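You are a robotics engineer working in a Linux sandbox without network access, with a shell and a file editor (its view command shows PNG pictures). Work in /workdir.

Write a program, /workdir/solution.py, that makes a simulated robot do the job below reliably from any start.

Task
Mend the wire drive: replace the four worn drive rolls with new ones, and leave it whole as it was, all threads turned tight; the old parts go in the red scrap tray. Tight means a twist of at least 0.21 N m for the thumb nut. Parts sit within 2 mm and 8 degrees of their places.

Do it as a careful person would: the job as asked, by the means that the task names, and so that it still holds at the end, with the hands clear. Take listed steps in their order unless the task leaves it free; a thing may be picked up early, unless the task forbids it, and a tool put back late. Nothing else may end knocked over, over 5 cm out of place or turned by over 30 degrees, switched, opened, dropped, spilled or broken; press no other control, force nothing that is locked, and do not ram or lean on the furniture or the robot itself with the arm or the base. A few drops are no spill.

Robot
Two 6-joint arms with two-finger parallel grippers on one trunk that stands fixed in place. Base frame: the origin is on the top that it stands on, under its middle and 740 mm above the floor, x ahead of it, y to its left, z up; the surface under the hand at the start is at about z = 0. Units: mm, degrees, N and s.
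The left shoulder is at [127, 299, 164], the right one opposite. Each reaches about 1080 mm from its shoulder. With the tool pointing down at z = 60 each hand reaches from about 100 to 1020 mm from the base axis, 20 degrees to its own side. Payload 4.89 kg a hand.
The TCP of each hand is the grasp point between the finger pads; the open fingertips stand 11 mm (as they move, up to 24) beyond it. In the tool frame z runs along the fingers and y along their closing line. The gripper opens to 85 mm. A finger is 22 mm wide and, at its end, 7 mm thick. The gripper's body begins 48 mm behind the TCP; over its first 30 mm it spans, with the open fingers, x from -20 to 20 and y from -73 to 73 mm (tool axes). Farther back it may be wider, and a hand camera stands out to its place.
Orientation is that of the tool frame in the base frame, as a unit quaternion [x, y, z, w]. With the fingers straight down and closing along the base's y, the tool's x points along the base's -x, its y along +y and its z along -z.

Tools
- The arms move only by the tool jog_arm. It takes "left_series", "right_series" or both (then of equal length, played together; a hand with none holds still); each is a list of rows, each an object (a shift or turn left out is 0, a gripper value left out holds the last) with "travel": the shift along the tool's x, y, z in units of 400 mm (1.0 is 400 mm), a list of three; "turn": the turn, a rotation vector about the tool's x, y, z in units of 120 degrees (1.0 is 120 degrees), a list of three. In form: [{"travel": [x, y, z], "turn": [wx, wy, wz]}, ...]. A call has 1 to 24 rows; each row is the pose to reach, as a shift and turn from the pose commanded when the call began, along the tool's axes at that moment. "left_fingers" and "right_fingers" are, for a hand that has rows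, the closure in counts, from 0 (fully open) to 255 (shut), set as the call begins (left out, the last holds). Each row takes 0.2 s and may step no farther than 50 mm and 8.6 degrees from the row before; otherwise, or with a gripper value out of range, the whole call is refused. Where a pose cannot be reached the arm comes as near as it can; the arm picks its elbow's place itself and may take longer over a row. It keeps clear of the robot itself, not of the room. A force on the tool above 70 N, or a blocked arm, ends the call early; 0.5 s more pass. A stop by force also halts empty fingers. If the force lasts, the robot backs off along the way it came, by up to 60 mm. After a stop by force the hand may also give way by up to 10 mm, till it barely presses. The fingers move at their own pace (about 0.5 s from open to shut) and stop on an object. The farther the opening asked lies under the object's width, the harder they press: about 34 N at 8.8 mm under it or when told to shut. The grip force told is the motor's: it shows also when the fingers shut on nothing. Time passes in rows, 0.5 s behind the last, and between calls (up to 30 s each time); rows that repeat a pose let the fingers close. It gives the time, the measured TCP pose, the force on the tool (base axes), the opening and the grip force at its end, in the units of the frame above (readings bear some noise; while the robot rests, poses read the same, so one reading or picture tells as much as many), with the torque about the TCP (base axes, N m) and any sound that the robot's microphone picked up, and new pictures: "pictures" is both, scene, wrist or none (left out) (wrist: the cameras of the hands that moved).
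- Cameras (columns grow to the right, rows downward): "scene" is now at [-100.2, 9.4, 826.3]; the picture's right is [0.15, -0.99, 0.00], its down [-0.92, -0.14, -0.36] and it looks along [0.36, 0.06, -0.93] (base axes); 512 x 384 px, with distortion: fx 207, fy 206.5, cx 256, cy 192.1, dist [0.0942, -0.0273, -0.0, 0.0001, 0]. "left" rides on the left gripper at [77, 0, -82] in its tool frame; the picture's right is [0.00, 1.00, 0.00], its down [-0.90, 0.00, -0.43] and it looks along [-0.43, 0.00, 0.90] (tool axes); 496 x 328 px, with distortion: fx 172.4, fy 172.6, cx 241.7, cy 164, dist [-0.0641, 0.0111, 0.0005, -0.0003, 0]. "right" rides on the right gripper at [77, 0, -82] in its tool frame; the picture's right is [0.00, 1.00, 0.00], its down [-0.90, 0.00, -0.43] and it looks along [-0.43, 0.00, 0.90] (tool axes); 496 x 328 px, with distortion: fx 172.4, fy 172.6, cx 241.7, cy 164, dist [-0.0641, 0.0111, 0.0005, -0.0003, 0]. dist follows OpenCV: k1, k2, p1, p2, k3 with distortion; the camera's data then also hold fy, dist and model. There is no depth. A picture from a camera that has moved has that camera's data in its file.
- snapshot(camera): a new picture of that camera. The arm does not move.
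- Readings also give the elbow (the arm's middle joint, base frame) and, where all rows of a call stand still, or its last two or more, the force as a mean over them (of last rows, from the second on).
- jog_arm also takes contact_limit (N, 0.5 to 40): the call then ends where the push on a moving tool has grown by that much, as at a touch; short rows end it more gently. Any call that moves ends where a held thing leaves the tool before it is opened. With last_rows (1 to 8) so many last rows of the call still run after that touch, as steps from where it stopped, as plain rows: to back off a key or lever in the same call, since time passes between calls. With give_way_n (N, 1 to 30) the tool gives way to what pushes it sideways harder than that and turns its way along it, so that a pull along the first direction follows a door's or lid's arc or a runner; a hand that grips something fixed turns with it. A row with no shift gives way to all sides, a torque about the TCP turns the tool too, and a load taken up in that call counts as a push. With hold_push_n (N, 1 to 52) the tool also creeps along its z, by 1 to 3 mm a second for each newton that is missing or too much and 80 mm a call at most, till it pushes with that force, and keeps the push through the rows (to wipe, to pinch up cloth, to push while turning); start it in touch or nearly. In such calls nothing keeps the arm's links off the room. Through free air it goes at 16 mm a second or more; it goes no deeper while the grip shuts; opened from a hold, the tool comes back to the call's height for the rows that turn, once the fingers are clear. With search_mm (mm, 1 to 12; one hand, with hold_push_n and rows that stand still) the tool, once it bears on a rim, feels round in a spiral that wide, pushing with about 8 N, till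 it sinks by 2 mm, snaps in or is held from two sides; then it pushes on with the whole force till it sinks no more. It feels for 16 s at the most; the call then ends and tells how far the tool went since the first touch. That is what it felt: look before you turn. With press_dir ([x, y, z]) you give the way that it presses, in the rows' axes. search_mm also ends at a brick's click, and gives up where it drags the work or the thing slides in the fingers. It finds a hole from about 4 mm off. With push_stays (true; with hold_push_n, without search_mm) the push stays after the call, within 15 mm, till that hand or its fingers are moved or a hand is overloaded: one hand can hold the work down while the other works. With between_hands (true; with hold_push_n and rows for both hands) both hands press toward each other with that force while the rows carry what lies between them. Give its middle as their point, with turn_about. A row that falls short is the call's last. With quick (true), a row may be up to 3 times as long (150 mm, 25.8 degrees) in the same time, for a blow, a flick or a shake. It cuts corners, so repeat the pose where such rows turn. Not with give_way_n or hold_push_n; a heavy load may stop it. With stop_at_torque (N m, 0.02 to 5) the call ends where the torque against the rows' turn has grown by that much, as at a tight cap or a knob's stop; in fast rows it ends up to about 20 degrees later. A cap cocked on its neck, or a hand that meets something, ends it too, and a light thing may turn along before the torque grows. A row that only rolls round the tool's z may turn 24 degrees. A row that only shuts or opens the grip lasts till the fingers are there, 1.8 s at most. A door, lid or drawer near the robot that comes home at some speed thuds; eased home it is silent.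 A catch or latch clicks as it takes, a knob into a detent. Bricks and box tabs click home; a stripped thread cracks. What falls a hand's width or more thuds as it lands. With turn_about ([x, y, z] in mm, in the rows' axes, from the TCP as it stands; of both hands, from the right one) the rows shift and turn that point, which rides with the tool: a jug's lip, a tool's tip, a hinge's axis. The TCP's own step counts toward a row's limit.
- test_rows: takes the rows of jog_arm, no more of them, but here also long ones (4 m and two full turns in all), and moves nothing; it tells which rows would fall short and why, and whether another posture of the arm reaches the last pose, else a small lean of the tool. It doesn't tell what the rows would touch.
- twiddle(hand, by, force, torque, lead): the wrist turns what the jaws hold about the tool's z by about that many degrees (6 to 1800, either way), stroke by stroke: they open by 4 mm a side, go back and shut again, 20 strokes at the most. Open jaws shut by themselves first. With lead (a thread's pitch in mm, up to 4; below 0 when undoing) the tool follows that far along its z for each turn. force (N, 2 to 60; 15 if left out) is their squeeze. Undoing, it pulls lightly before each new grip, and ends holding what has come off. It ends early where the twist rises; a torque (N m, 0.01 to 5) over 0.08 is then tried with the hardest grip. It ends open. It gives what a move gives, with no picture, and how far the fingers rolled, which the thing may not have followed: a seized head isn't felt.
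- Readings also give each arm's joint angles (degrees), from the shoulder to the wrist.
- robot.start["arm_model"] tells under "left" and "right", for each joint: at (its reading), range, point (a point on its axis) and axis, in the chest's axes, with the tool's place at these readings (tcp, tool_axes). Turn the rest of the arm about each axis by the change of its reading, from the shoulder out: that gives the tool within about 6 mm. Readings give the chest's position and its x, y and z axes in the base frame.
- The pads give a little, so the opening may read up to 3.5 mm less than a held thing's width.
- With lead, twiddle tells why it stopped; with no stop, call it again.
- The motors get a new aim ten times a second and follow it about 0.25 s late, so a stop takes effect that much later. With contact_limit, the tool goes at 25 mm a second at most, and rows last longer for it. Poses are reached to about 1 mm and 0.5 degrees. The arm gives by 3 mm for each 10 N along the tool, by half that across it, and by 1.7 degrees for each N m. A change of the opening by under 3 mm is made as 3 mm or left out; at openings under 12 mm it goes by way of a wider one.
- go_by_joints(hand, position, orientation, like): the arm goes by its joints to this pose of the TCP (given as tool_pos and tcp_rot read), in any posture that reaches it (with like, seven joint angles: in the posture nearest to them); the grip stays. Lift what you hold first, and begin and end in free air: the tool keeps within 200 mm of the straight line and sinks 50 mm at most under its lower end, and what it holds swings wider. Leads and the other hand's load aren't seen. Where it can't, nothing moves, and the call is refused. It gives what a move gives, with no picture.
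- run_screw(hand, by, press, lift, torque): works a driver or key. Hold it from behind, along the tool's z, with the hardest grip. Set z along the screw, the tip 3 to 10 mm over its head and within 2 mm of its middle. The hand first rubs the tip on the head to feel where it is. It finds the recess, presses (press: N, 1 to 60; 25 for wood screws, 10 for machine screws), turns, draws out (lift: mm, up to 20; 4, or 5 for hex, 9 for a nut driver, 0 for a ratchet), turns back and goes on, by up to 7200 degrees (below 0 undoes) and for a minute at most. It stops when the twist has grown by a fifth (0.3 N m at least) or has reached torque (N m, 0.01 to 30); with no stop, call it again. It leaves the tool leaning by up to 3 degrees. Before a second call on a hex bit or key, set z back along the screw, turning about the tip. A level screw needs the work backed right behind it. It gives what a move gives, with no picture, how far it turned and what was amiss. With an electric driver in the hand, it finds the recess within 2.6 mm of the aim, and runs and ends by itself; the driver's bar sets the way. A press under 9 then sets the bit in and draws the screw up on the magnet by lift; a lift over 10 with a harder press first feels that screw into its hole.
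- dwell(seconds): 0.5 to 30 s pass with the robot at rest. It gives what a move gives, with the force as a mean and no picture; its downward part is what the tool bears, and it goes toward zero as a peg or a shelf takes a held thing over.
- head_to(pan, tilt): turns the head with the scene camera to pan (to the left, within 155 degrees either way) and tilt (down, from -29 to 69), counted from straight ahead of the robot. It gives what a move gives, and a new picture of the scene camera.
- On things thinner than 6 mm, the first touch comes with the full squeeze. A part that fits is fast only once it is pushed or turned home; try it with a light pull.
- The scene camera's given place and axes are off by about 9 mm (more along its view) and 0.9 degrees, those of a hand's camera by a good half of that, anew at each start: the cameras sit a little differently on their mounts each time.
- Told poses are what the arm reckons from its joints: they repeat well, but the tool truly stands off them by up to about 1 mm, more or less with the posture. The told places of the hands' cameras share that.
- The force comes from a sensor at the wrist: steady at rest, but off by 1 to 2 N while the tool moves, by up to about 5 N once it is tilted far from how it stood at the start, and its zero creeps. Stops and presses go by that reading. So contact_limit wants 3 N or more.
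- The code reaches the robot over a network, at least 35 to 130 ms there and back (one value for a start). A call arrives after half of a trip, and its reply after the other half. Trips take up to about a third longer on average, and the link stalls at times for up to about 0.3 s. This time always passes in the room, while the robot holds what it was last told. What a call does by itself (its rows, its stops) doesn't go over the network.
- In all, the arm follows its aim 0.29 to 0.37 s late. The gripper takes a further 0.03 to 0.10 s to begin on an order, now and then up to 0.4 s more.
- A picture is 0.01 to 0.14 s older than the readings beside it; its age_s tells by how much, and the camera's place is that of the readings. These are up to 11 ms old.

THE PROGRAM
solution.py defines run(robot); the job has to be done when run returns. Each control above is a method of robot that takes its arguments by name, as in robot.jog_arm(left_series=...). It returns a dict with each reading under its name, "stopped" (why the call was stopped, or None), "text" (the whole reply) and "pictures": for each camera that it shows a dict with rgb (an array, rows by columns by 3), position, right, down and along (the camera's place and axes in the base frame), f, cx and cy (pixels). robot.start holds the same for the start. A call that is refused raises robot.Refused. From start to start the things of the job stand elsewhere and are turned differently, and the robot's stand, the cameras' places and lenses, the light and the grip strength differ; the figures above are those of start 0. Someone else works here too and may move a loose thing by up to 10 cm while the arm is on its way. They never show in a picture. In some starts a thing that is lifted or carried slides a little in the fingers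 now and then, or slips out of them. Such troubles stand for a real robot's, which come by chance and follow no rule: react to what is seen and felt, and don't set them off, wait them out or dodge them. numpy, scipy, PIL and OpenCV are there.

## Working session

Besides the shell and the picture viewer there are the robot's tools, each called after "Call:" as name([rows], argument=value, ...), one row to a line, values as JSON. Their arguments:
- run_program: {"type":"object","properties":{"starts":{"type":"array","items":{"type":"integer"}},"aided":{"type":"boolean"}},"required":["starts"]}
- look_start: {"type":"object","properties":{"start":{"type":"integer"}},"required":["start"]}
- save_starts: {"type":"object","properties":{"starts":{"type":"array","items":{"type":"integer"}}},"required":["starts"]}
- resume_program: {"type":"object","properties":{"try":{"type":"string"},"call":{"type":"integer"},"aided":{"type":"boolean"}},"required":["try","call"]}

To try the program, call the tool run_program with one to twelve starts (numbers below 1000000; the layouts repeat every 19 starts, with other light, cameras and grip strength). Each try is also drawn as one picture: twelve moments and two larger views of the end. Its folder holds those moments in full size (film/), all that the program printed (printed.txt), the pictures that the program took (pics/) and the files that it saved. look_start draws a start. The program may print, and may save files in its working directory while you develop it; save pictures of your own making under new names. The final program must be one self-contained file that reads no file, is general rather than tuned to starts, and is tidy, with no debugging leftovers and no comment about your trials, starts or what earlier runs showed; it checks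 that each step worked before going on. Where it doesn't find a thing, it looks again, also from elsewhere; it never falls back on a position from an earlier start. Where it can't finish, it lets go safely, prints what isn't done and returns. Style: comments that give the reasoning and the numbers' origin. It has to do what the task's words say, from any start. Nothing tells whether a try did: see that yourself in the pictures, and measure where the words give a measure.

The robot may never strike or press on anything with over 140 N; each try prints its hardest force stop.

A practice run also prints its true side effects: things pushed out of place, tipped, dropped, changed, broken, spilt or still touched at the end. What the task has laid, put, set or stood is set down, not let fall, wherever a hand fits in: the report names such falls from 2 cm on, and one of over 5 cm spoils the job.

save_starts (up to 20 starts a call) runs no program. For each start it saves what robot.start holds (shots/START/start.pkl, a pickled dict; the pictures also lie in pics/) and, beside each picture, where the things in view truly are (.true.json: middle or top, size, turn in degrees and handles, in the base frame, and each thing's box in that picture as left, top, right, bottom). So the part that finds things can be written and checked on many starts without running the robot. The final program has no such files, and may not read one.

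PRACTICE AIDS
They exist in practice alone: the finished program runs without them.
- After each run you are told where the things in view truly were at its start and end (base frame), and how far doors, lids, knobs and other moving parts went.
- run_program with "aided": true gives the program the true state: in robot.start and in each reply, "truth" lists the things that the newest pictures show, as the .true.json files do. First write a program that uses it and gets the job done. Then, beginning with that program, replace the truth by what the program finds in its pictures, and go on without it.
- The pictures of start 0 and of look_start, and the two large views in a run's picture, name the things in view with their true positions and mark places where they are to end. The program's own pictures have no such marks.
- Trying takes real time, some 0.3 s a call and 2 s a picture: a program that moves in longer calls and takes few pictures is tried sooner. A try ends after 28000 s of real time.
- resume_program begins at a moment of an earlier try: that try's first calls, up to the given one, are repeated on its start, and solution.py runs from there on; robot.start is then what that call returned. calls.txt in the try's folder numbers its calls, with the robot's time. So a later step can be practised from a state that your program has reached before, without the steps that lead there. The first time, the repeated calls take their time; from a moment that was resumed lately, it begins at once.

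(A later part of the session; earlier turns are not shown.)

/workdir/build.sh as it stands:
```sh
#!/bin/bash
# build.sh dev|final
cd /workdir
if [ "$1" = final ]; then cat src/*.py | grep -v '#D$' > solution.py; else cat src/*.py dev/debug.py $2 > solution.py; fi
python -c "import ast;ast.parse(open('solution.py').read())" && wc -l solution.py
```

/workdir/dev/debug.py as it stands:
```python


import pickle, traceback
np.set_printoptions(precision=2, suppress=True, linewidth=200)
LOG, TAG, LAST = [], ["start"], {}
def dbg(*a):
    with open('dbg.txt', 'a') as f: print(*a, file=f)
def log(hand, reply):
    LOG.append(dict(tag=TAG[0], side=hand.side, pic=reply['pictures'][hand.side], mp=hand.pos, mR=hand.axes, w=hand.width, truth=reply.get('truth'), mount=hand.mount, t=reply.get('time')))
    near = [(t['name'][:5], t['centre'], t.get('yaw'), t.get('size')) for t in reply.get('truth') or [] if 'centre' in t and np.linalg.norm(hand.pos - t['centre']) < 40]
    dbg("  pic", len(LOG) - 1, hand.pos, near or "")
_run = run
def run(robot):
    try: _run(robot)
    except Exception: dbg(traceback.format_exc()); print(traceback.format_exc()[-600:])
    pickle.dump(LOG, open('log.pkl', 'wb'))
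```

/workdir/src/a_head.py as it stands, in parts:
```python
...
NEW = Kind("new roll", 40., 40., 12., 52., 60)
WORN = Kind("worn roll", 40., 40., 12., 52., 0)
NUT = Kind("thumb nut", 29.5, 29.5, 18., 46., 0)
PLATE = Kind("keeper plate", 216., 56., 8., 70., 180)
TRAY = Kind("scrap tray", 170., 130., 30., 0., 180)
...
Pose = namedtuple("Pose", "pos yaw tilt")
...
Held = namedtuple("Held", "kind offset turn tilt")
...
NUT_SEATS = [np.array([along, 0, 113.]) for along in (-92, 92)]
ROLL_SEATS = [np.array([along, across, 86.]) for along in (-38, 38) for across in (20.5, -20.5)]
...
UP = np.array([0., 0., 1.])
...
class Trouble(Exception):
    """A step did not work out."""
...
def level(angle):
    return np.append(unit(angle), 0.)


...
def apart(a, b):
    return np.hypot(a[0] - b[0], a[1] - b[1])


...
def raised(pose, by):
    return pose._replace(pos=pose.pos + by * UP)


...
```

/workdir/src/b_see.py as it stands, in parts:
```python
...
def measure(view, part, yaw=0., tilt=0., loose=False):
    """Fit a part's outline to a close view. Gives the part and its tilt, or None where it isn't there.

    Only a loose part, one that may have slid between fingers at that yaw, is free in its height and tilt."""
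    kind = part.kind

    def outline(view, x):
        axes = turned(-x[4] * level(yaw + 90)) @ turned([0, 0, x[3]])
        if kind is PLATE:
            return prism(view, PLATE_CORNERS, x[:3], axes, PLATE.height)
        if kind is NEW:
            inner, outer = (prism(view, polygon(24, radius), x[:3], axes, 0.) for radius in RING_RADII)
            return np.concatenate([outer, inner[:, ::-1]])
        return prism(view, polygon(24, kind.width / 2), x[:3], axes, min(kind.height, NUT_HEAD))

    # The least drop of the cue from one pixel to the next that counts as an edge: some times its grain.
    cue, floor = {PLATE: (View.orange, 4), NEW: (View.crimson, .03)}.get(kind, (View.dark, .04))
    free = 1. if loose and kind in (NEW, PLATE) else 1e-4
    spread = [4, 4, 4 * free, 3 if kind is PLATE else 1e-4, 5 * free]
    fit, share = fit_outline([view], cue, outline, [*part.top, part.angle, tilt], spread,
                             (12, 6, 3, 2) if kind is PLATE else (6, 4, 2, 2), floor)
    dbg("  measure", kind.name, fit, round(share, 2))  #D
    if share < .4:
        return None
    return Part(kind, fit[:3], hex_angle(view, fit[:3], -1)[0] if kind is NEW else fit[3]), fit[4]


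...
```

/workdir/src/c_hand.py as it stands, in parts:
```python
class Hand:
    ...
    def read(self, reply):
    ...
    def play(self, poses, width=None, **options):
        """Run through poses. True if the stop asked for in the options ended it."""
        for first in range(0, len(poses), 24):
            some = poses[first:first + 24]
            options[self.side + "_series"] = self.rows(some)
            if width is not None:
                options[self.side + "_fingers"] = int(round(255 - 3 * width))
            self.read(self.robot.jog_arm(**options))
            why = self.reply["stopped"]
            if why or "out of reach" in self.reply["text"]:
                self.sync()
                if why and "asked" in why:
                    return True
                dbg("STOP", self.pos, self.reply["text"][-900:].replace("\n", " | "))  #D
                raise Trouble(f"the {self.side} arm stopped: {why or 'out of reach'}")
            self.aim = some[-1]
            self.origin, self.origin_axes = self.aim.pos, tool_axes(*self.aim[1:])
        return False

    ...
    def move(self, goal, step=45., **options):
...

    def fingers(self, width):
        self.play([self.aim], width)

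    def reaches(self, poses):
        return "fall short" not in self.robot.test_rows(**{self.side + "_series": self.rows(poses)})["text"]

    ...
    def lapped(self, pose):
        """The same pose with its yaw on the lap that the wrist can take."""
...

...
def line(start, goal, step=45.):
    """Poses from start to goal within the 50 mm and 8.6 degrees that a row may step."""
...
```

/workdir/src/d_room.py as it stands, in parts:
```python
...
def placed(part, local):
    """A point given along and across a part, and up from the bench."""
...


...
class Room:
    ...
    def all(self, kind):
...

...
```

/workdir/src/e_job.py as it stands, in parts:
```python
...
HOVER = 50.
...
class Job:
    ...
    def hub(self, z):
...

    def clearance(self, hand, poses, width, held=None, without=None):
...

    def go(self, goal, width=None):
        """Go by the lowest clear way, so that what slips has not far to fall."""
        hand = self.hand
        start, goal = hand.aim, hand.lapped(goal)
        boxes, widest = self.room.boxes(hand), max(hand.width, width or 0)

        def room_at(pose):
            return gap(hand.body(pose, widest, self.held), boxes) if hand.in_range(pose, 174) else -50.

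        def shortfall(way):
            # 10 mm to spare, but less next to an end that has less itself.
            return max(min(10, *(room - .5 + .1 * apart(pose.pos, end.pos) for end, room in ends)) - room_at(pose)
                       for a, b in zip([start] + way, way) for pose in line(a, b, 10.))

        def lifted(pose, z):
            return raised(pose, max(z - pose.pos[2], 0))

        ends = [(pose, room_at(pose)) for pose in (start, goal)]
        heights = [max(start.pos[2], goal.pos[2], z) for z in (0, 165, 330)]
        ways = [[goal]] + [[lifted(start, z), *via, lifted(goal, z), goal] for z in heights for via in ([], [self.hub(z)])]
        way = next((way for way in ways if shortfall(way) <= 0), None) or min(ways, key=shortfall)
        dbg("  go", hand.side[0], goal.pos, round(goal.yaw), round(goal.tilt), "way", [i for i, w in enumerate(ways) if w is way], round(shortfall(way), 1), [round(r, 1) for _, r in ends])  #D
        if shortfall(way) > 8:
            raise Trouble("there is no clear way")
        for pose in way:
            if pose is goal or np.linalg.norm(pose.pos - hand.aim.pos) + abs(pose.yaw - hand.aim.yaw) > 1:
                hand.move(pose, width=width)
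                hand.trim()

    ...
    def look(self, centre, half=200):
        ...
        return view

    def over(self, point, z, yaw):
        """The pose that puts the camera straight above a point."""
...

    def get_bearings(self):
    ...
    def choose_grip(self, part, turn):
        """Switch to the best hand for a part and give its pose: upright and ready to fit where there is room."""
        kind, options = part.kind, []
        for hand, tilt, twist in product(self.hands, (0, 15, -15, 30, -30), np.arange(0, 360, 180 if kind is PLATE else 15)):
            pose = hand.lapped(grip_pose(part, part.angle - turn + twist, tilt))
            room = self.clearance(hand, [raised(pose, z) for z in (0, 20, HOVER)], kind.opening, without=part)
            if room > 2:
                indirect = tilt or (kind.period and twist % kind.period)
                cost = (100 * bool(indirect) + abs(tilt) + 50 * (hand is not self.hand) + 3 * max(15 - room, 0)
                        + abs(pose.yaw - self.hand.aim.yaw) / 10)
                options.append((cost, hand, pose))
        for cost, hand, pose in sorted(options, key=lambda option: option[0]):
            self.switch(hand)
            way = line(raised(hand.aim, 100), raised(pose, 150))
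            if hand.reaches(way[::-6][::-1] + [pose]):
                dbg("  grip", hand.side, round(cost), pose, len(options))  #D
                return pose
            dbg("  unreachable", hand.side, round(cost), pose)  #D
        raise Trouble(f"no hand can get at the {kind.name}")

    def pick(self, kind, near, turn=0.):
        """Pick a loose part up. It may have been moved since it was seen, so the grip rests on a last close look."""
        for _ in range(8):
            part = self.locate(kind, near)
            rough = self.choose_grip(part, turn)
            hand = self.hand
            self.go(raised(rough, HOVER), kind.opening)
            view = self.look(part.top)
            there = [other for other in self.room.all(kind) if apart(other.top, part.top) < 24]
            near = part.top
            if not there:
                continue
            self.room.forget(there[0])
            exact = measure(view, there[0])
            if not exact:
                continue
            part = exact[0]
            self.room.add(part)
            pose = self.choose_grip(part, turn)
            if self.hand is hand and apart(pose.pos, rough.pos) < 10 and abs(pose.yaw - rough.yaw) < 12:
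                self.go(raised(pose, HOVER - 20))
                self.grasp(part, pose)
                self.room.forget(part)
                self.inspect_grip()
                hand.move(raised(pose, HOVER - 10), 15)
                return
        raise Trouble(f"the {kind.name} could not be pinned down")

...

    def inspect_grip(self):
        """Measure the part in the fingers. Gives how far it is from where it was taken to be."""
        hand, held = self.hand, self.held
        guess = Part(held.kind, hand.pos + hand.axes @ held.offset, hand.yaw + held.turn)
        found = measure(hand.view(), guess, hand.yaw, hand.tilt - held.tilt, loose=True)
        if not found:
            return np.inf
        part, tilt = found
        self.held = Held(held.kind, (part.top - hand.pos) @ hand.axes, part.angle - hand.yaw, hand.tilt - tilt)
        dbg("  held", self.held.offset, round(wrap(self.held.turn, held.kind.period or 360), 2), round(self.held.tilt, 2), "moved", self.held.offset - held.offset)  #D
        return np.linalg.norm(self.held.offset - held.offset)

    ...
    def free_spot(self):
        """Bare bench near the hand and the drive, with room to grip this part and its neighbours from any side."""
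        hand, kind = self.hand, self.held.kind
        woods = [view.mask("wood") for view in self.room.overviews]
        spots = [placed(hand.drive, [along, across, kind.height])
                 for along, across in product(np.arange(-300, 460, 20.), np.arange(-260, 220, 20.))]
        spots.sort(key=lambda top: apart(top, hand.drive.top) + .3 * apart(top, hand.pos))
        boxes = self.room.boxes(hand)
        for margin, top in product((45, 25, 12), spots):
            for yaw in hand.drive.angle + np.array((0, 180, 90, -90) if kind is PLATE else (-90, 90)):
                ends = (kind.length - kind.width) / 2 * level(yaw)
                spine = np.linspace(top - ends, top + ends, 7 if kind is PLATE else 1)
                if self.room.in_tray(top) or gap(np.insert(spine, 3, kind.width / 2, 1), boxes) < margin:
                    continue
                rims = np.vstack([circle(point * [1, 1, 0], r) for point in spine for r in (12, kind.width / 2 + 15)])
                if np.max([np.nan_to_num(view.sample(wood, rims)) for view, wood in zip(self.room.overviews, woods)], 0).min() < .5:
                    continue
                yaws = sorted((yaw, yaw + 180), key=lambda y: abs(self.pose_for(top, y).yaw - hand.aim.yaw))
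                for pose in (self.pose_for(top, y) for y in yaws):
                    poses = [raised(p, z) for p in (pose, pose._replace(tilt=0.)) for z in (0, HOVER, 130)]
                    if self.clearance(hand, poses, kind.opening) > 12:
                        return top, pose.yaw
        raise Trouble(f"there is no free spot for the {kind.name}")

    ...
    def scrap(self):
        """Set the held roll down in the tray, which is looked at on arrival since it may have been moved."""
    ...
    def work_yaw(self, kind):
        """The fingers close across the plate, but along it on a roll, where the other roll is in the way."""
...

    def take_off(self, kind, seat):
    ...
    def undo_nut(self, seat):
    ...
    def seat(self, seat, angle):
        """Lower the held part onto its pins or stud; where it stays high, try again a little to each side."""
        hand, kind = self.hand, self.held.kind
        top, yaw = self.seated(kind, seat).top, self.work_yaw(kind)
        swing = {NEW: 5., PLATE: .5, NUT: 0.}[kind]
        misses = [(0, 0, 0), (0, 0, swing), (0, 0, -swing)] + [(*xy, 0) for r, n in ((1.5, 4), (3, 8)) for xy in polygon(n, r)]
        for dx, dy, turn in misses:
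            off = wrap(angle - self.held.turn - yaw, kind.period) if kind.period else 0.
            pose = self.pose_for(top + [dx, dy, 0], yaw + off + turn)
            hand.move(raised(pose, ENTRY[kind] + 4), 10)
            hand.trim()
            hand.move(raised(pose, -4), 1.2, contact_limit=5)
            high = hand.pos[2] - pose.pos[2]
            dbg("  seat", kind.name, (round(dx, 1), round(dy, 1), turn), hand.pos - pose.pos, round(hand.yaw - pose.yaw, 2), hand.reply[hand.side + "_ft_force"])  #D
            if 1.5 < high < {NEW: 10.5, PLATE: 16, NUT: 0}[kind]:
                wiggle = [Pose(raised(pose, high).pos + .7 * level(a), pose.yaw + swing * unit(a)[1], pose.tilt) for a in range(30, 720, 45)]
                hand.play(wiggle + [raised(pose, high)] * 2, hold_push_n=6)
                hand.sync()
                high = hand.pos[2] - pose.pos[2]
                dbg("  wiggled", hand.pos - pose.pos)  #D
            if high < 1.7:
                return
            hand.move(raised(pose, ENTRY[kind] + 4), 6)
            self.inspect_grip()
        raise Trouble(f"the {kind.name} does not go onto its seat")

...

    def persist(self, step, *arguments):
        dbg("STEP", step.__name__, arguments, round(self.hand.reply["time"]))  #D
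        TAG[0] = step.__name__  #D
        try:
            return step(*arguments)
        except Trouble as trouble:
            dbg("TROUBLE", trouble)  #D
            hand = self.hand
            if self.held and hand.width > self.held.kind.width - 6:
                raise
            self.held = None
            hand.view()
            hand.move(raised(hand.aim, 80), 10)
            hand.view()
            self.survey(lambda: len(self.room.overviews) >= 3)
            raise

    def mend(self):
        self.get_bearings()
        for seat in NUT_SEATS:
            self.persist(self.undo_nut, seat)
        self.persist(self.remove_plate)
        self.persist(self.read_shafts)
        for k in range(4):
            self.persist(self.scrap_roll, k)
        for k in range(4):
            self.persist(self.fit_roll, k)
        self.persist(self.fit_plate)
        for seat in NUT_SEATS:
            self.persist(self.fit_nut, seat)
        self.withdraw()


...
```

```bash
cd /workdir && python - <<'E'
import re
def sub(f,a,b,n=1):
    s=open(f).read(); assert s.count(a)>=1,(f,a); open(f,'w').write(s.replace(a,b,n))
B,C,E='src/b_see.py','src/c_hand.py','src/e_job.py'
sub(B,'''    if share < .4:
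        return None''','''    # Most of a plate in the fingers is behind them or outside the picture.
    if share < (.15 if loose and kind is PLATE else .4):
        return None''')
sub(C,'''                raise Trouble(f"the {self.side} arm stopped: {why or 'out of reach'}")''','''                raise (Slipped if why and "left the tool" in why else Trouble)(f"the {self.side} arm stopped: {why or 'out of reach'}")''')
sub(C,'''    def reaches(self, poses):
        return''','''    def reaches(self, way):
        """Whether the robot itself finds that it can go by a way; every sixth row is enough to tell it which."""
        poses = [pose for a, b in zip([self.aim] + way, way) for pose in line(a, b)[::-6][::-1]][-24:]
        return''')
sub(E,'''            way = line(raised(hand.aim, 100), raised(pose, 150))
            if hand.reaches(way[::-6][::-1] + [pose]):''','''            if hand.reaches([raised(hand.aim, 100), raised(pose, 150), pose]):''')
sub(E,'''if shortfall(way) <= 0), None)''','''if shortfall(way) <= 0 and hand.reaches(way)), None)''')
sub(E,'''                    if self.clearance(hand, poses, kind.opening) > 12:''','''                    if self.clearance(hand, poses, kind.opening) > 12 and hand.reaches(poses[::-1]):''')
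sub(E,'''    def inspect_grip(self):''','''    def inspect_grip(self, bore=False):''')
sub(E,'''        self.held = Held(held.kind, (part.top - hand.pos) @ hand.axes, part.angle - hand.yaw, hand.tilt - tilt)''','''        turn = part.angle - hand.yaw if bore else held.turn
        self.held = Held(held.kind, (part.top - hand.pos) @ hand.axes, turn, hand.tilt - tilt)''')
sub(E,'''                self.inspect_grip()
                hand.move(raised(pose, HOVER - 10), 15)''','''                self.inspect_grip(bore=kind is NEW)
                hand.move(raised(pose, HOVER - 10), 15)''')
s=open(E).read()
a=s.index('    def persist('); b=s.index('    def mend(')
s=s[:a]+'''    def persist(self, step, *arguments):
        dbg("STEP", step.__name__, arguments, round(self.hand.reply["time"]))  #D
        TAG[0] = step.__name__  #D
        try:
            return step(*arguments)
        except Slipped as trouble:
            kind = self.held.kind
            self.held = None
            capture(self, kind)
            if step.__name__.startswith("fit"):
                return self.persist(step, *arguments)
            if kind is WORN:
                self.pick(WORN, self.hand.pos)
                self.scrap()

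'''+s[b:]
open(E,'w').write(s)
E
cat > dev/cap.py <<'E'

NAMES = {NEW: 'new drive roll', WORN: 'worn drive roll', NUT: 'thumb nut', PLATE: 'keeper plate'}
def capture(job, kind):
    hand = job.hand
    where = hand.pos.copy()
    before = {tuple(t['centre']) for l in LOG for t in l.get('truth') or [] if 'centre' in t and t['name'] == NAMES[kind]}
    dbg("SLIP", kind.name, TAG[0], where, hand.reply['time'], hand.reply['stopped'], [l for l in hand.reply['text'].split('\n') if 'sound' in l or 'heard' in l])
    hand.move(raised(hand.aim, max(20, 170 - hand.pos[2])), 15)
    def ring(spot, z, r):
        for a in (45, 135, 225, 315):
            poses = [job.over(spot + r * level(a), z + dz, y) for dz in (0, 40, 90) for y in (a, a + 45, a - 45)]
            pose = next((p for p in poses if job.clearance(hand, [p], 85) > 10 and hand.reaches([p])), None)
            if pose:
                job.go(pose, 85)
                job.look(spot)
    TAG[0] = 'far ' + kind.name
    n = len(LOG)
    ring(where, 220, 80)
    now = [t for l in LOG[n:] for t in l.get('truth') or [] if 'centre' in t and t['name'] == NAMES[kind]]
    if not now:
        return dbg("LOST")
    t = max(now, key=lambda t: min([min(np.linalg.norm(np.subtract(t['centre'], b)), 8) for b in before] or [0]) - .01 * apart(t['centre'], where))
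    dbg("LIES", kind.name, t['centre'], 'tilt', t['tilt'], 'yaw', t['yaw'], 'from drive', np.subtract(t['centre'], hand.drive.top)[:2].round(), 'flew', round(apart(t['centre'], where)))
    TAG[0] = 'near ' + kind.name
    c = np.array(t['centre'], float)
    ring(c, c[2] + (110 if kind is PLATE else 70), 65)
    for l in LOG[n:]:
        l['stray'], l['where'], l['drive'] = t, where, tuple(hand.drive[1:])
    pickle.dump(LOG, open('log.pkl', 'wb'))
E
./build.sh dev dev/cap.py
```

```text
1207 solution.py
```

Call:
run_program(starts=[0,1,3,4,7,8,9,10], aided=true)

```text
start 0: the program ran to its end; ended at 1252 s after 450 calls; force stops 0; side effects: none; picture: runs/013_start0/film.png
truly, at the start (base frame, mm): new drive roll middle [197.0, 342.0, 6.0], turned -4.0 degrees; new drive roll middle [107.0, 124.0, 6.0], turned -97.0 degrees; new drive roll middle [297.0, 377.0, 6.0], turned -66.0 degrees; new drive roll middle [141.0, 250.0, 6.0], turned -27.0 degrees; keeper plate middle [250.0, 120.0, 91.0], turned -90.0 degrees; thumb nut middle [250.0, 212.0, 104.0], turned -90.0 degrees; thumb nut middle [250.0, 28.0, 104.0], turned -90.0 degrees; worn drive roll middle [229.0, 158.0, 80.0], turned -90.0 degrees; worn drive roll middle [229.0, 82.0, 80.0], turned -90.0 degrees; worn drive roll middle [270.0, 158.0, 80.0], turned -90.0 degrees; worn drive roll middle [270.0, 82.0, 80.0], turned -90.0 degrees; red scrap tray top [183.0, -111.0, 4.0], turned -93.0 degrees; leaflet middle [516.0, 205.0, 133.0], turned -95.0 degrees; red scrap tray middle [183.0, -111.0, 15.0], turned -93.0 degrees
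truly, at the end (base frame, mm): new drive roll middle [230.0, 158.0, 80.0], turned -30.0 degrees; new drive roll middle [230.0, 82.0, 80.0], turned -152.0 degrees; new drive roll middle [271.0, 158.0, 80.0], turned -89.0 degrees; new drive roll middle [271.0, 82.0, 80.0], turned -29.0 degrees; keeper plate middle [250.0, 120.0, 91.0], turned -90.0 degrees; thumb nut middle [250.0, 28.0, 104.0], turned 149.0 degrees; thumb nut middle [250.0, 212.0, 104.0], turned -136.0 degrees; worn drive roll middle [212.0, -142.0, 10.0], turned -5.0 degrees; worn drive roll middle [148.0, -137.0, 10.0], turned -5.0 degrees; worn drive roll middle [217.0, -86.0, 10.0], turned -5.0 degrees; worn drive roll middle [152.0, -81.0, 10.0], turned -5.0 degrees; red scrap tray top [183.0, -111.0, 4.0], turned -93.0 degrees; stop pin middle [240.0, -274.0, 30.0], turned 90.0 degrees; red scrap tray middle [183.0, -111.0, 15.0], turned -93.0 degrees; corner block middle [327.0, -305.0, 22.0], turned -90.0 degrees
done

start 1: the program ran to its end; ended at 725 s after 279 calls; force stops 0; side effects: none; picture: runs/013_start1/film.png
truly, at the start (base frame, mm): new drive roll middle [275.0, 242.0, 6.0], turned 112.0 degrees; new drive roll middle [108.0, 80.0, 6.0], turned 176.0 degrees; new drive roll middle [197.0, 337.0, 6.0], turned 61.0 degrees; new drive roll middle [370.0, 340.0, 6.0], turned 108.0 degrees; keeper plate middle [250.0, 70.0, 91.0], turned -90.0 degrees; thumb nut middle [250.0, 162.0, 104.0], turned -90.0 degrees; thumb nut middle [250.0, -22.0, 104.0], turned -90.0 degrees; worn drive roll middle [229.0, 108.0, 80.0], turned -90.0 degrees; worn drive roll middle [229.0, 32.0, 80.0], turned -90.0 degrees; worn drive roll middle [270.0, 108.0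, 80.0], turned -90.0 degrees; worn drive roll middle [270.0, 32.0, 80.0], turned -90.0 degrees; red scrap tray top [199.0, -157.0, 4.0], turned -56.0 degrees; leaflet middle [553.0, 18.0, 133.0], turned -98.0 degrees; red scrap tray middle [199.0, -157.0, 15.0], turned -56.0 degrees
truly, at the end (base frame, mm): new drive roll middle [275.0, 242.0, 6.0], turned 112.0 degrees; new drive roll middle [45.0, 106.0, 6.0], turned 172.0 degrees; new drive roll middle [370.0, 340.0, 6.0], turned 108.0 degrees; keeper plate middle [110.0, 250.0, 4.0], turned 180.0 degrees; thumb nut middle [110.0, 173.0, 9.0], turned -67.0 degrees; thumb nut middle [172.0, 125.0, 9.0], turned 176.0 degrees; worn drive roll middle [155.0, -151.0, 10.0], turned -149.0 degrees; worn drive roll middle [207.0, -117.0, 10.0], turned 35.0 degrees; worn drive roll middle [187.0, -197.0, 10.0], turned -141.0 degrees; worn drive roll middle [240.0, -162.0, 10.0], turned -148.0 degrees; red scrap tray top [199.0, -157.0, 4.0], turned -56.0 degrees; red scrap tray middle [199.0, -157.0, 15.0], turned -56.0 degrees; stop pin middle [240.0, -324.0, 30.0], turned 90.0 degrees; thick washer middle [177.0, -340.0, 4.0], turned 90.0 degrees; leaflet middle [553.0, 18.0, 133.0], turned -98.0 degrees
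Not finished: the fingers did not close on the new roll

start 3: the program ran to its end; ended at 1190 s after 400 calls; force stops 0; side effects: none; picture: runs/013_start3/film.png
truly, at the start (base frame, mm): new drive roll middle [321.0, 291.0, 6.0], turned 99.0 degrees; new drive roll middle [161.0, 69.0, 6.0], turned -85.0 degrees; new drive roll middle [387.0, 348.0, 6.0], turned -67.0 degrees; new drive roll middle [119.0, 151.0, 6.0], turned -176.0 degrees; keeper plate middle [300.0, 70.0, 91.0], turned -90.0 degrees; thumb nut middle [300.0, 162.0, 104.0], turned -90.0 degrees; thumb nut middle [300.0, -22.0, 104.0], turned -90.0 degrees; worn drive roll middle [279.0, 108.0, 80.0], turned -90.0 degrees; worn drive roll middle [279.0, 32.0, 80.0], turned -90.0 degrees; worn drive roll middle [320.0, 108.0, 80.0], turned -90.0 degrees; worn drive roll middle [320.0, 32.0, 80.0], turned -90.0 degrees; red scrap tray top [232.0, -152.0, 4.0], turned -90.0 degrees; leaflet middle [563.0, 123.0, 133.0], turned -79.0 degrees; corner block middle [482.0, -355.0, 22.0], turned -90.0 degrees
truly, at the end (base frame, mm): new drive roll middle [280.0, 108.0, 80.0], turned 90.0 degrees; new drive roll middle [280.0, 32.0, 80.0], turned -150.0 degrees; new drive roll middle [321.0, 108.0, 80.0], turned -30.0 degrees; new drive roll middle [321.0, 32.0, 80.0], turned -149.0 degrees; keeper plate middle [300.0, 70.0, 91.0], turned 90.0 degrees; thumb nut middle [300.0, 162.0, 104.0], turned -114.0 degrees; thumb nut middle [300.0, -22.0, 104.0], turned -77.0 degrees; worn drive roll middle [200.0, -124.0, 10.0], turned -180.0 degrees; worn drive roll middle [265.0, -124.0, 10.0], turned 0.0 degrees; worn drive roll middle [201.0, -180.0, 10.0], turned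 180.0 degrees; worn drive roll middle [265.0, -180.0, 10.0], turned 0.0 degrees; red scrap tray top [232.0, -152.0, 4.0], turned -90.0 degrees; red scrap tray middle [232.0, -152.0, 15.0], turned -90.0 degrees; leaflet middle [563.0, 123.0, 133.0], turned -79.0 degrees
done

start 4: the program ran to its end; ended at 1256 s after 413 calls; force stops 0; side effects: none; picture: runs/013_start4/film.png
truly, at the start (base frame, mm): new drive roll middle [197.0, -86.0, 6.0], turned 125.0 degrees; new drive roll middle [147.0, 252.0, 6.0], turned -21.0 degrees; new drive roll middle [285.0, 220.0, 6.0], turned 169.0 degrees; new drive roll middle [135.0, -14.0, 6.0], turned 65.0 degrees; keeper plate middle [300.0, -30.0, 91.0], turned -90.0 degrees; thumb nut middle [300.0, 62.0, 104.0], turned -90.0 degrees; thumb nut middle [300.0, -122.0, 104.0], turned -90.0 degrees; worn drive roll middle [279.0, 8.0, 80.0], turned -90.0 degrees; worn drive roll middle [280.0, -68.0, 80.0], turned -90.0 degrees; red scrap tray top [341.0, -280.0, 4.0], turned -76.0 degrees; leaflet middle [584.0, -109.0, 133.0], turned -92.0 degrees; corner block middle [482.0, -455.0, 22.0], turned -90.0 degrees; corner block middle [377.0, -455.0, 22.0], turned -90.0 degrees; corner block middle [482.0, -560.0, 22.0], turned -90.0 degrees; red scrap tray middle [341.0, -280.0, 15.0], turned -76.0 degrees; stop pin middle [290.0, -424.0, 30.0], turned 90.0 degrees
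truly, at the end (base frame, mm): new drive roll middle [280.0, -68.0, 80.0], turned 150.0 degrees; new drive roll middle [321.0, 8.0, 80.0], turned -29.0 degrees; new drive roll middle [280.0, 8.0, 80.0], turned 149.0 degrees; new drive roll middle [321.0, -68.0, 80.0], turned 30.0 degrees; keeper plate middle [300.0, -30.0, 91.0], turned -90.0 degrees; thumb nut middle [300.0, -122.0, 104.0], turned 151.0 degrees; thumb nut middle [300.0, 62.0, 104.0], turned -56.0 degrees; worn drive roll middle [301.0, -260.0, 10.0], turned -165.0 degrees; worn drive roll middle [364.0, -244.0, 10.0], turned 15.0 degrees; worn drive roll middle [317.0, -315.0, 10.0], turned -165.0 degrees; worn drive roll middle [378.0, -298.0, 10.0], turned -165.0 degrees; red scrap tray top [342.0, -280.0, 4.0], turned -76.0 degrees; leaflet middle [584.0, -109.0, 133.0], turned -92.0 degrees; red scrap tray middle [342.0, -280.0, 15.0], turned -76.0 degrees
done

start 7: the program ran to its end; ended at 665 s after 237 calls; force stops 0; side effects: wd worn2 is still touched; picture: runs/013_start7/film.png
truly, at the start (base frame, mm): new drive roll middle [329.0, 203.0, 6.0], turned -1.0 degrees; new drive roll middle [436.0, 142.0, 6.0], turned 179.0 degrees; new drive roll middle [446.0, 71.0, 6.0], turned -146.0 degrees; new drive roll middle [107.0, 39.0, 6.0], turned -125.0 degrees; keeper plate middle [300.0, -30.0, 91.0], turned -90.0 degrees; thumb nut middle [300.0, 62.0, 104.0], turned -90.0 degrees; thumb nut middle [300.0, -122.0, 104.0], turned -90.0 degrees; worn drive roll middle [279.0, 8.0, 80.0], turned -90.0 degrees; worn drive roll middle [279.0, -68.0, 80.0], turned -90.0 degrees; worn drive roll middle [320.0, 8.0, 80.0], turned -90.0 degrees; worn drive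 roll middle [320.0, -68.0, 80.0], turned -90.0 degrees; red scrap tray top [311.0, -261.0, 4.0], turned -116.0 degrees; leaflet middle [599.0, -71.0, 133.0], turned -94.0 degrees; red scrap tray middle [311.0, -261.0, 15.0], turned -116.0 degrees; corner block middle [482.0, -455.0, 22.0], turned -90.0 degrees; corner block middle [377.0, -455.0, 22.0], turned -90.0 degrees
truly, at the end (base frame, mm): new drive roll middle [329.0, 203.0, 6.0], turned -1.0 degrees; new drive roll middle [436.0, 142.0, 6.0], turned 179.0 degrees; new drive roll middle [446.0, 71.0, 6.0], turned -146.0 degrees; new drive roll middle [107.0, 39.0, 6.0], turned -125.0 degrees; keeper plate middle [159.0, 249.0, 4.0], turned 0.0 degrees; thumb nut middle [219.0, 149.0, 9.0], turned -90.0 degrees; thumb nut middle [160.0, -51.0, 9.0], turned -90.0 degrees; worn drive roll middle [351.0, -250.0, 10.0], turned -25.0 degrees; worn drive roll middle [268.0, -270.0, 10.0], turned 155.0 degrees; worn drive roll middle [351.0, -281.0, 130.0], turned 65.0 degrees; worn drive roll middle [328.0, -298.0, 10.0], turned -25.0 degrees; red scrap tray top [311.0, -261.0, 4.0], turned -116.0 degrees; red scrap tray middle [311.0, -261.0, 15.0], turned -116.0 degrees; stop pin middle [290.0, -424.0, 30.0], turned 90.0 degrees; corner block middle [377.0, -455.0, 22.0], turned -90.0 degrees; stop pin middle [290.0, -478.0, 30.0], turned 90.0 degrees
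Not finished: there is no room in the tray that this hand reaches

start 8: the program ran to its end; ended at 627 s after 212 calls; force stops 0; side effects: none; picture: runs/013_start8/film.png
truly, at the start (base frame, mm): new drive roll middle [185.0, 72.0, 6.0], turned 50.0 degrees; new drive roll middle [385.0, 386.0, 6.0], turned -116.0 degrees; new drive roll middle [384.0, 301.0, 6.0], turned -105.0 degrees; new drive roll middle [146.0, 151.0, 6.0], turned -98.0 degrees; keeper plate middle [300.0, 120.0, 91.0], turned -90.0 degrees; thumb nut middle [300.0, 212.0, 104.0], turned -90.0 degrees; thumb nut middle [300.0, 28.0, 104.0], turned -90.0 degrees; worn drive roll middle [279.0, 158.0, 80.0], turned -90.0 degrees; worn drive roll middle [279.0, 82.0, 80.0], turned -90.0 degrees; worn drive roll middle [320.0, 158.0, 80.0], turned -90.0 degrees; worn drive roll middle [320.0, 82.0, 80.0], turned -90.0 degrees; red scrap tray top [302.0, -94.0, 4.0], turned -98.0 degrees; leaflet middle [571.0, 0.0, 133.0], turned -94.0 degrees; red scrap tray middle [302.0, -94.0, 15.0], turned -98.0 degrees; stop pin middle [290.0, -274.0, 30.0], turned 90.0 degrees
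truly, at the end (base frame, mm): new drive roll middle [185.0, 72.0, 6.0], turned 50.0 degrees; new drive roll middle [385.0, 386.0, 6.0], turned -116.0 degrees; new drive roll middle [384.0, 301.0, 6.0], turned -105.0 degrees; new drive roll middle [146.0, 151.0, 6.0], turned -98.0 degrees; keeper plate middle [120.0, -160.0, 4.0], turned -90.0 degrees; thumb nut middle [161.0, 240.0, 9.0], turned -91.0 degrees; thumb nut middle [162.0, -20.0, 9.0], turned -91.0 degrees; worn drive roll middle [279.0, 158.0, 80.0], turned -90.0 degrees; worn drive roll middle [280.0, 82.0, 80.0], turned -91.0 degrees; worn drive roll middle [320.0, 158.0, 80.0], turned -90.0 degrees; worn drive roll middle [320.0, 82.0, 80.0], turned -90.0 degrees; red scrap tray top [302.0, -94.0, 4.0], turned -98.0 degrees; red scrap tray middle [302.0, -94.0, 15.0], turned -98.0 degrees; stop pin middle [290.0, -274.0, 30.0], turned 90.0 degrees; thick washer middle [227.0, -290.0, 4.0], turned 90.0 degrees; stop pin middle [290.0, -328.0, 30.0], turned 90.0 degrees
Not finished: no worn roll is to be found

start 9: the program ran to its end; ended at 1214 s after 405 calls; force stops 0; side effects: none; picture: runs/013_start9/film.png
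truly, at the start (base frame, mm): new drive roll middle [326.0, 294.0, 6.0], turned -159.0 degrees; new drive roll middle [153.0, 317.0, 6.0], turned -37.0 degrees; new drive roll middle [335.0, 403.0, 6.0], turned 26.0 degrees; new drive roll middle [145.0, 124.0, 6.0], turned 68.0 degrees; keeper plate middle [250.0, 120.0, 91.0], turned -90.0 degrees; thumb nut middle [250.0, 212.0, 104.0], turned -90.0 degrees; thumb nut middle [250.0, 28.0, 104.0], turned -90.0 degrees; worn drive roll middle [229.0, 158.0, 80.0], turned -90.0 degrees; worn drive roll middle [229.0, 82.0, 80.0], turned -90.0 degrees; worn drive roll middle [270.0, 158.0, 80.0], turned -90.0 degrees; worn drive roll middle [270.0, 82.0, 80.0], turned -90.0 degrees; red scrap tray top [318.0, -131.0, 4.0], turned -88.0 degrees; leaflet middle [534.0, 115.0, 133.0], turned -89.0 degrees; red scrap tray middle [318.0, -131.0, 15.0], turned -88.0 degrees
truly, at the end (base frame, mm): new drive roll middle [271.0, 82.0, 80.0], turned -90.0 degrees; new drive roll middle [230.0, 158.0, 80.0], turned -32.0 degrees; new drive roll middle [270.0, 158.0, 80.0], turned 30.0 degrees; new drive roll middle [230.0, 82.0, 80.0], turned 90.0 degrees; keeper plate middle [250.0, 120.0, 91.0], turned -90.0 degrees; thumb nut middle [250.0, 212.0, 104.0], turned -139.0 degrees; thumb nut middle [250.0, 28.0, 104.0], turned 160.0 degrees; worn drive roll middle [285.0, -104.0, 10.0], turned 0.0 degrees; worn drive roll middle [350.0, -104.0, 10.0], turned 0.0 degrees; worn drive roll middle [285.0, -160.0, 10.0], turned 176.0 degrees; worn drive roll middle [350.0, -160.0, 10.0], turned 0.0 degrees; red scrap tray top [318.0, -131.0, 4.0], turned -88.0 degrees; red scrap tray middle [318.0, -131.0, 15.0], turned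 -88.0 degrees; leaflet middle [534.0, 115.0, 133.0], turned -89.0 degrees; stop pin middle [240.0, -274.0, 30.0], turned 90.0 degrees; corner block middle [327.0, -305.0, 22.0], turned -90.0 degrees
done

start 10: the program ran to its end; ended at 726 s after 278 calls; force stops 0; side effects: none; picture: runs/013_start10/film.png
truly, at the start (base frame, mm): new drive roll middle [199.0, 80.0, 6.0], turned -41.0 degrees; new drive roll middle [96.0, 251.0, 6.0], turned -46.0 degrees; new drive roll middle [323.0, 367.0, 6.0], turned 45.0 degrees; new drive roll middle [462.0, 157.0, 6.0], turned -119.0 degrees; keeper plate middle [300.0, 70.0, 91.0], turned -90.0 degrees; thumb nut middle [300.0, 162.0, 104.0], turned -90.0 degrees; thumb nut middle [300.0, -22.0, 104.0], turned -90.0 degrees; worn drive roll middle [279.0, 108.0, 80.0], turned -90.0 degrees; worn drive roll middle [279.0, 32.0, 80.0], turned -90.0 degrees; worn drive roll middle [320.0, 108.0, 80.0], turned -90.0 degrees; worn drive roll middle [320.0, 32.0, 80.0], turned -90.0 degrees; red scrap tray top [282.0, -153.0, 4.0], turned -82.0 degrees; leaflet middle [615.0, 118.0, 133.0], turned -93.0 degrees; corner block middle [482.0, -355.0, 22.0], turned -90.0 degrees; red scrap tray middle [282.0, -153.0, 15.0], turned -82.0 degrees
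truly, at the end (base frame, mm): new drive roll middle [199.0, 80.0, 6.0], turned -41.0 degrees; new drive roll middle [96.0, 251.0, 6.0], turned -46.0 degrees; new drive roll middle [323.0, 367.0, 6.0], turned 45.0 degrees; new drive roll middle [462.0, 157.0, 6.0], turned -119.0 degrees; keeper plate middle [361.0, 270.0, 4.0], turned 0.0 degrees; thumb nut middle [160.0, 150.0, 9.0], turned -101.0 degrees; thumb nut middle [161.0, 10.0, 9.0], turned -88.0 degrees; worn drive roll middle [245.0, -129.0, 10.0], turned -171.0 degrees; worn drive roll middle [295.0, -134.0, 10.0], turned 9.0 degrees; worn drive roll middle [338.0, -93.0, 24.0], turned 114.0 degrees; worn drive roll middle [320.0, -173.0, 10.0], turned -170.0 degrees; red scrap tray top [283.0, -152.0, 4.0], turned -83.0 degrees
Not finished: no worn roll is to be found
```

```bash
cd /workdir && for s in 0 1 3 4 7 8 9 10; do echo "== $s"; grep -h "SLIP\|LIES\|LOST" runs/013_start$s/dbg.txt | sed 's/; the commanded pose is now the measured one//' | cut -c1-200; grep -h "  seat\|wiggled" runs/013_start$s/dbg.txt | sed -E 's/  seat (...).*\((.*)\) \[ *[-0-9.]+ +[-0-9.]+ +([-0-9.]+) *\].*/\1(\2)\3/; s/  wiggled \[ *[-0-9.]+ +[-0-9.]+ +([-0-9.]+) *\]/W\1/; s/\(0, 0, 0\)/ /' | tr '\n' ';'; echo; grep -h "  twist" runs/013_start$s/dbg.txt | awk '{printf "%s ",$2}'; echo;  grep -h "  held" runs/013_start$s/dbg.txt | sed 's/.*moved//' | tr -d '[]' | awk '{d=sqrt($1*$1+$2*$2+$3*$3); if(d>1.3) printf "(%s %s %s) ",$1,$2,$3}'; echo; done; tail -12 runs/013_start1/dbg.txt | cut -c1-250
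```

```text
== 0
new 0.43;new 0.62;new 0.47;new 0.23;kee -0.08;thu -0.;thu -0.2;
0.26 0.18 0.15 0.12 0.08 0.11 0.02 0.14 0.24 0.28 

== 1
SLIP thumb nut undo_nut [162.  132.9 164.6] 293.9 stopped in row 17 (right hand): the held thing left the tool ['heard: thud']
LIES thumb nut [172.0, 125.0, 9.0] tilt 0 yaw 176.0 from drive [-78.  55.] flew 13
SLIP thumb nut undo_nut [110.1 170.2  66. ] 514.6 stopped in row 2 (right hand): the held thing left the tool []
LIES thumb nut [110.0, 173.0, 9.0] tilt 0 yaw -67.0 from drive [-140.  103.] flew 3



== 3
new 0.44;new 0.21;new 0.11;new 0.57;kee -0.22;thu -0.1;thu -0.3;
0.19 0.11 0.25 0.2 0.18 -0.08 -0.05 0.17 0.29 0.33 

== 4
new 0.67;new 0.29;new 0.46;new 8.52;W0.42;kee 0.47;thu 2.;thu(0, 0, 0.0)-0.;thu 0.4;
0.39 0.43 

== 7



== 8
SLIP worn roll scrap_roll [279.9  82.1 123.4] 558.8 stopped in row 8 (right hand): the held thing left the tool []
LIES worn roll [280.0, 82.0, 80.0] tilt 0 yaw -91.0 from drive [-20. -38.] flew 0



== 9
new 0.41;new 0.55;new 0.57;new 0.62;kee -0.2;thu 0.1;thu -0.3;
0.29 0.24 0.2 0.21 0.18 0.12 0.15 0.1 0.05 0.22 0.25 0.4 
(-0.31 -0.25 4.42) 
== 10
SLIP worn roll scrap_roll [324.1 -93.5 149.4] 662.5 stopped in row 21 (right hand): the held thing left the tool []
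LIES worn roll [338.0, -93.0, 24.0] tilt 58 yaw 114.0 from drive [  38. -163.] flew 14



  parts [('w', 236, -157, 0), ('w', 157, -151, 0), ('w', 202, -114, 0), ('s', 197, -155, 35), ('k', 110, 250, 0), ('t', 110, 173, 0), ('n', 108, 79, 27), ('n', 276, 241, 23), ('n', 198, 337, -30), ('t', 174, 125, 0), ('n', 370, 340, 16)]
  go l [ 187.17 -197.08   65.  ] -55 0 way [0] -2.7 [np.float64(50.4), np.float64(12.7)]
  set down [0.13 0.08 1.1 ] [-0.4, -0.4, 0.3]
STEP fit_roll (0,) 713
  grip left 9 Pose(pos=array([108.,  79.,  25.]), yaw=np.float64(-90.21969378875251), tilt=0) 60
  go l [108.  79.  75.] -90 0 way [3] -1.6 [np.float64(33.2), np.float64(37.2)]
  pic 35 [108.2  78.9  75.6] 
  parts [('t', 108, 175, 0), ('n', 108, 81, 27), ('w', 187, -196, 35), ('w', 236, -157, 0), ('w', 157, -151, 0), ('w', 202, -114, 0), ('s', 197, -155, 35), ('k', 110, 250, 0), ('n', 276, 241, 23), ('n', 198, 337, -30), ('t', 174, 125, 0), ('n', 370, 
  measure new roll [107.07  80.03  12.    26.68  -0.  ] 1.0
  grip left 6 Pose(pos=array([107.07,  80.03,  25.  ]), yaw=np.float64(-90.37756584658953), tilt=0) 60
  go l [107.07  80.03  55.  ] -90 0 way [0] -13.1 [np.float64(37.2), np.float64(23.1)]
  grasp new roll [ 0.43 -0.03  0.3 ] 29.6
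```

```bash
cd /workdir
cat > dev/drops.py <<'E'

def drop_mend(self):
    rng = np.random.default_rng(int(abs(self.hands[0].pos[0]) * 10))
    self.get_bearings()
    hand = self.hand
    def drop(local, tray=False):
        kind = self.held.kind
        frame = self.room.all(TRAY)[0] if tray else hand.drive
        pose = hand.lapped(Pose(placed(frame, [*local, rng.uniform(148, 165)]), hand.aim.yaw + rng.uniform(-40, 40), 0.))
        d = rng.uniform(0, 30) * level(rng.uniform(0, 360))
        hand.move(raised(hand.aim, max(0, pose.pos[2] - hand.aim.pos[2])))
        hand.move(pose._replace(pos=pose.pos - d))
        hand.play([pose._replace(pos=pose.pos + k * d) for k in (0, 1, 2, 2)], kind.width + 12)
        self.held = None
        capture(self, kind)
        return LOG[-1].get('stray')
    def crude(kind, t):
        c = np.array(t['centre'], float)
        pose = hand.lapped(Pose(c + 20 * UP, rng.choice([0, 90]), 0.))
        self.go(raised(pose, 170 - pose.pos[2]), kind.opening + 4)
        hand.move(raised(pose, 30))
        hand.move(pose, 4, contact_limit=5)
        hand.fingers(0)
        dbg("crude", kind.name, hand.pos - pose.pos, hand.width)
        hand.move(raised(hand.aim, 30), 4, contact_limit=12)
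        if hand.width < 6 or hand.pos[2] < pose.pos[2] + 25:
            hand.fingers(60); hand.move(raised(hand.aim, 60)); raise Trouble("crude")
        self.held = Held(kind, np.array([0, 0, 13.]), 0, 0)
    def edgy():
        return [rng.uniform(-125, 125), rng.uniform(-70, 65)]
    def attempt(f):
        try: f()
        except Trouble as e:
            dbg("TROUBLE", e)
            self.held = None
            hand.fingers(min(85, hand.width + 10)); hand.move(raised(hand.aim, 70), 15)
    def again(kind, t):
        if t and t['centre'][2] > 40:
            crude(kind, t)
            if kind is WORN: drop([rng.uniform(-70, 70), rng.choice([-1, 1]) * rng.uniform(45, 75)], True)
            else: drop([rng.uniform(-125, 125), rng.uniform(55, 80)])
    aside = self.put_aside
    for seat in NUT_SEATS:
        self.put_aside = lambda: again(NUT, drop(seat[:2] + rng.uniform(-45, 45, 2)))
        attempt(lambda: self.undo_nut(seat))
    self.put_aside = aside
    attempt(self.remove_plate)
    for k in range(4):
        def worn():
            self.take_off(WORN, ROLL_SEATS[k])
            again(WORN, drop(edgy()))
        attempt(worn)
    hands, self.hands = self.hands, [hand]
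    for part in self.room.all(NEW)[:4]:
        def new():
            self.pick(NEW, part.top)
            self.go(self.hub(165))
            again(NEW, drop(edgy()))
        attempt(new)
    def plate():
        self.pick(PLATE, hand.pos)
        self.go(self.hub(165)._replace(yaw=self.work_yaw(PLATE)))
        drop([rng.uniform(-90, 90), rng.uniform(-40, 70)])
    attempt(plate)
Job.mend = drop_mend
E
./build.sh dev "dev/cap.py dev/drops.py"
```

```text
1272 solution.py
```

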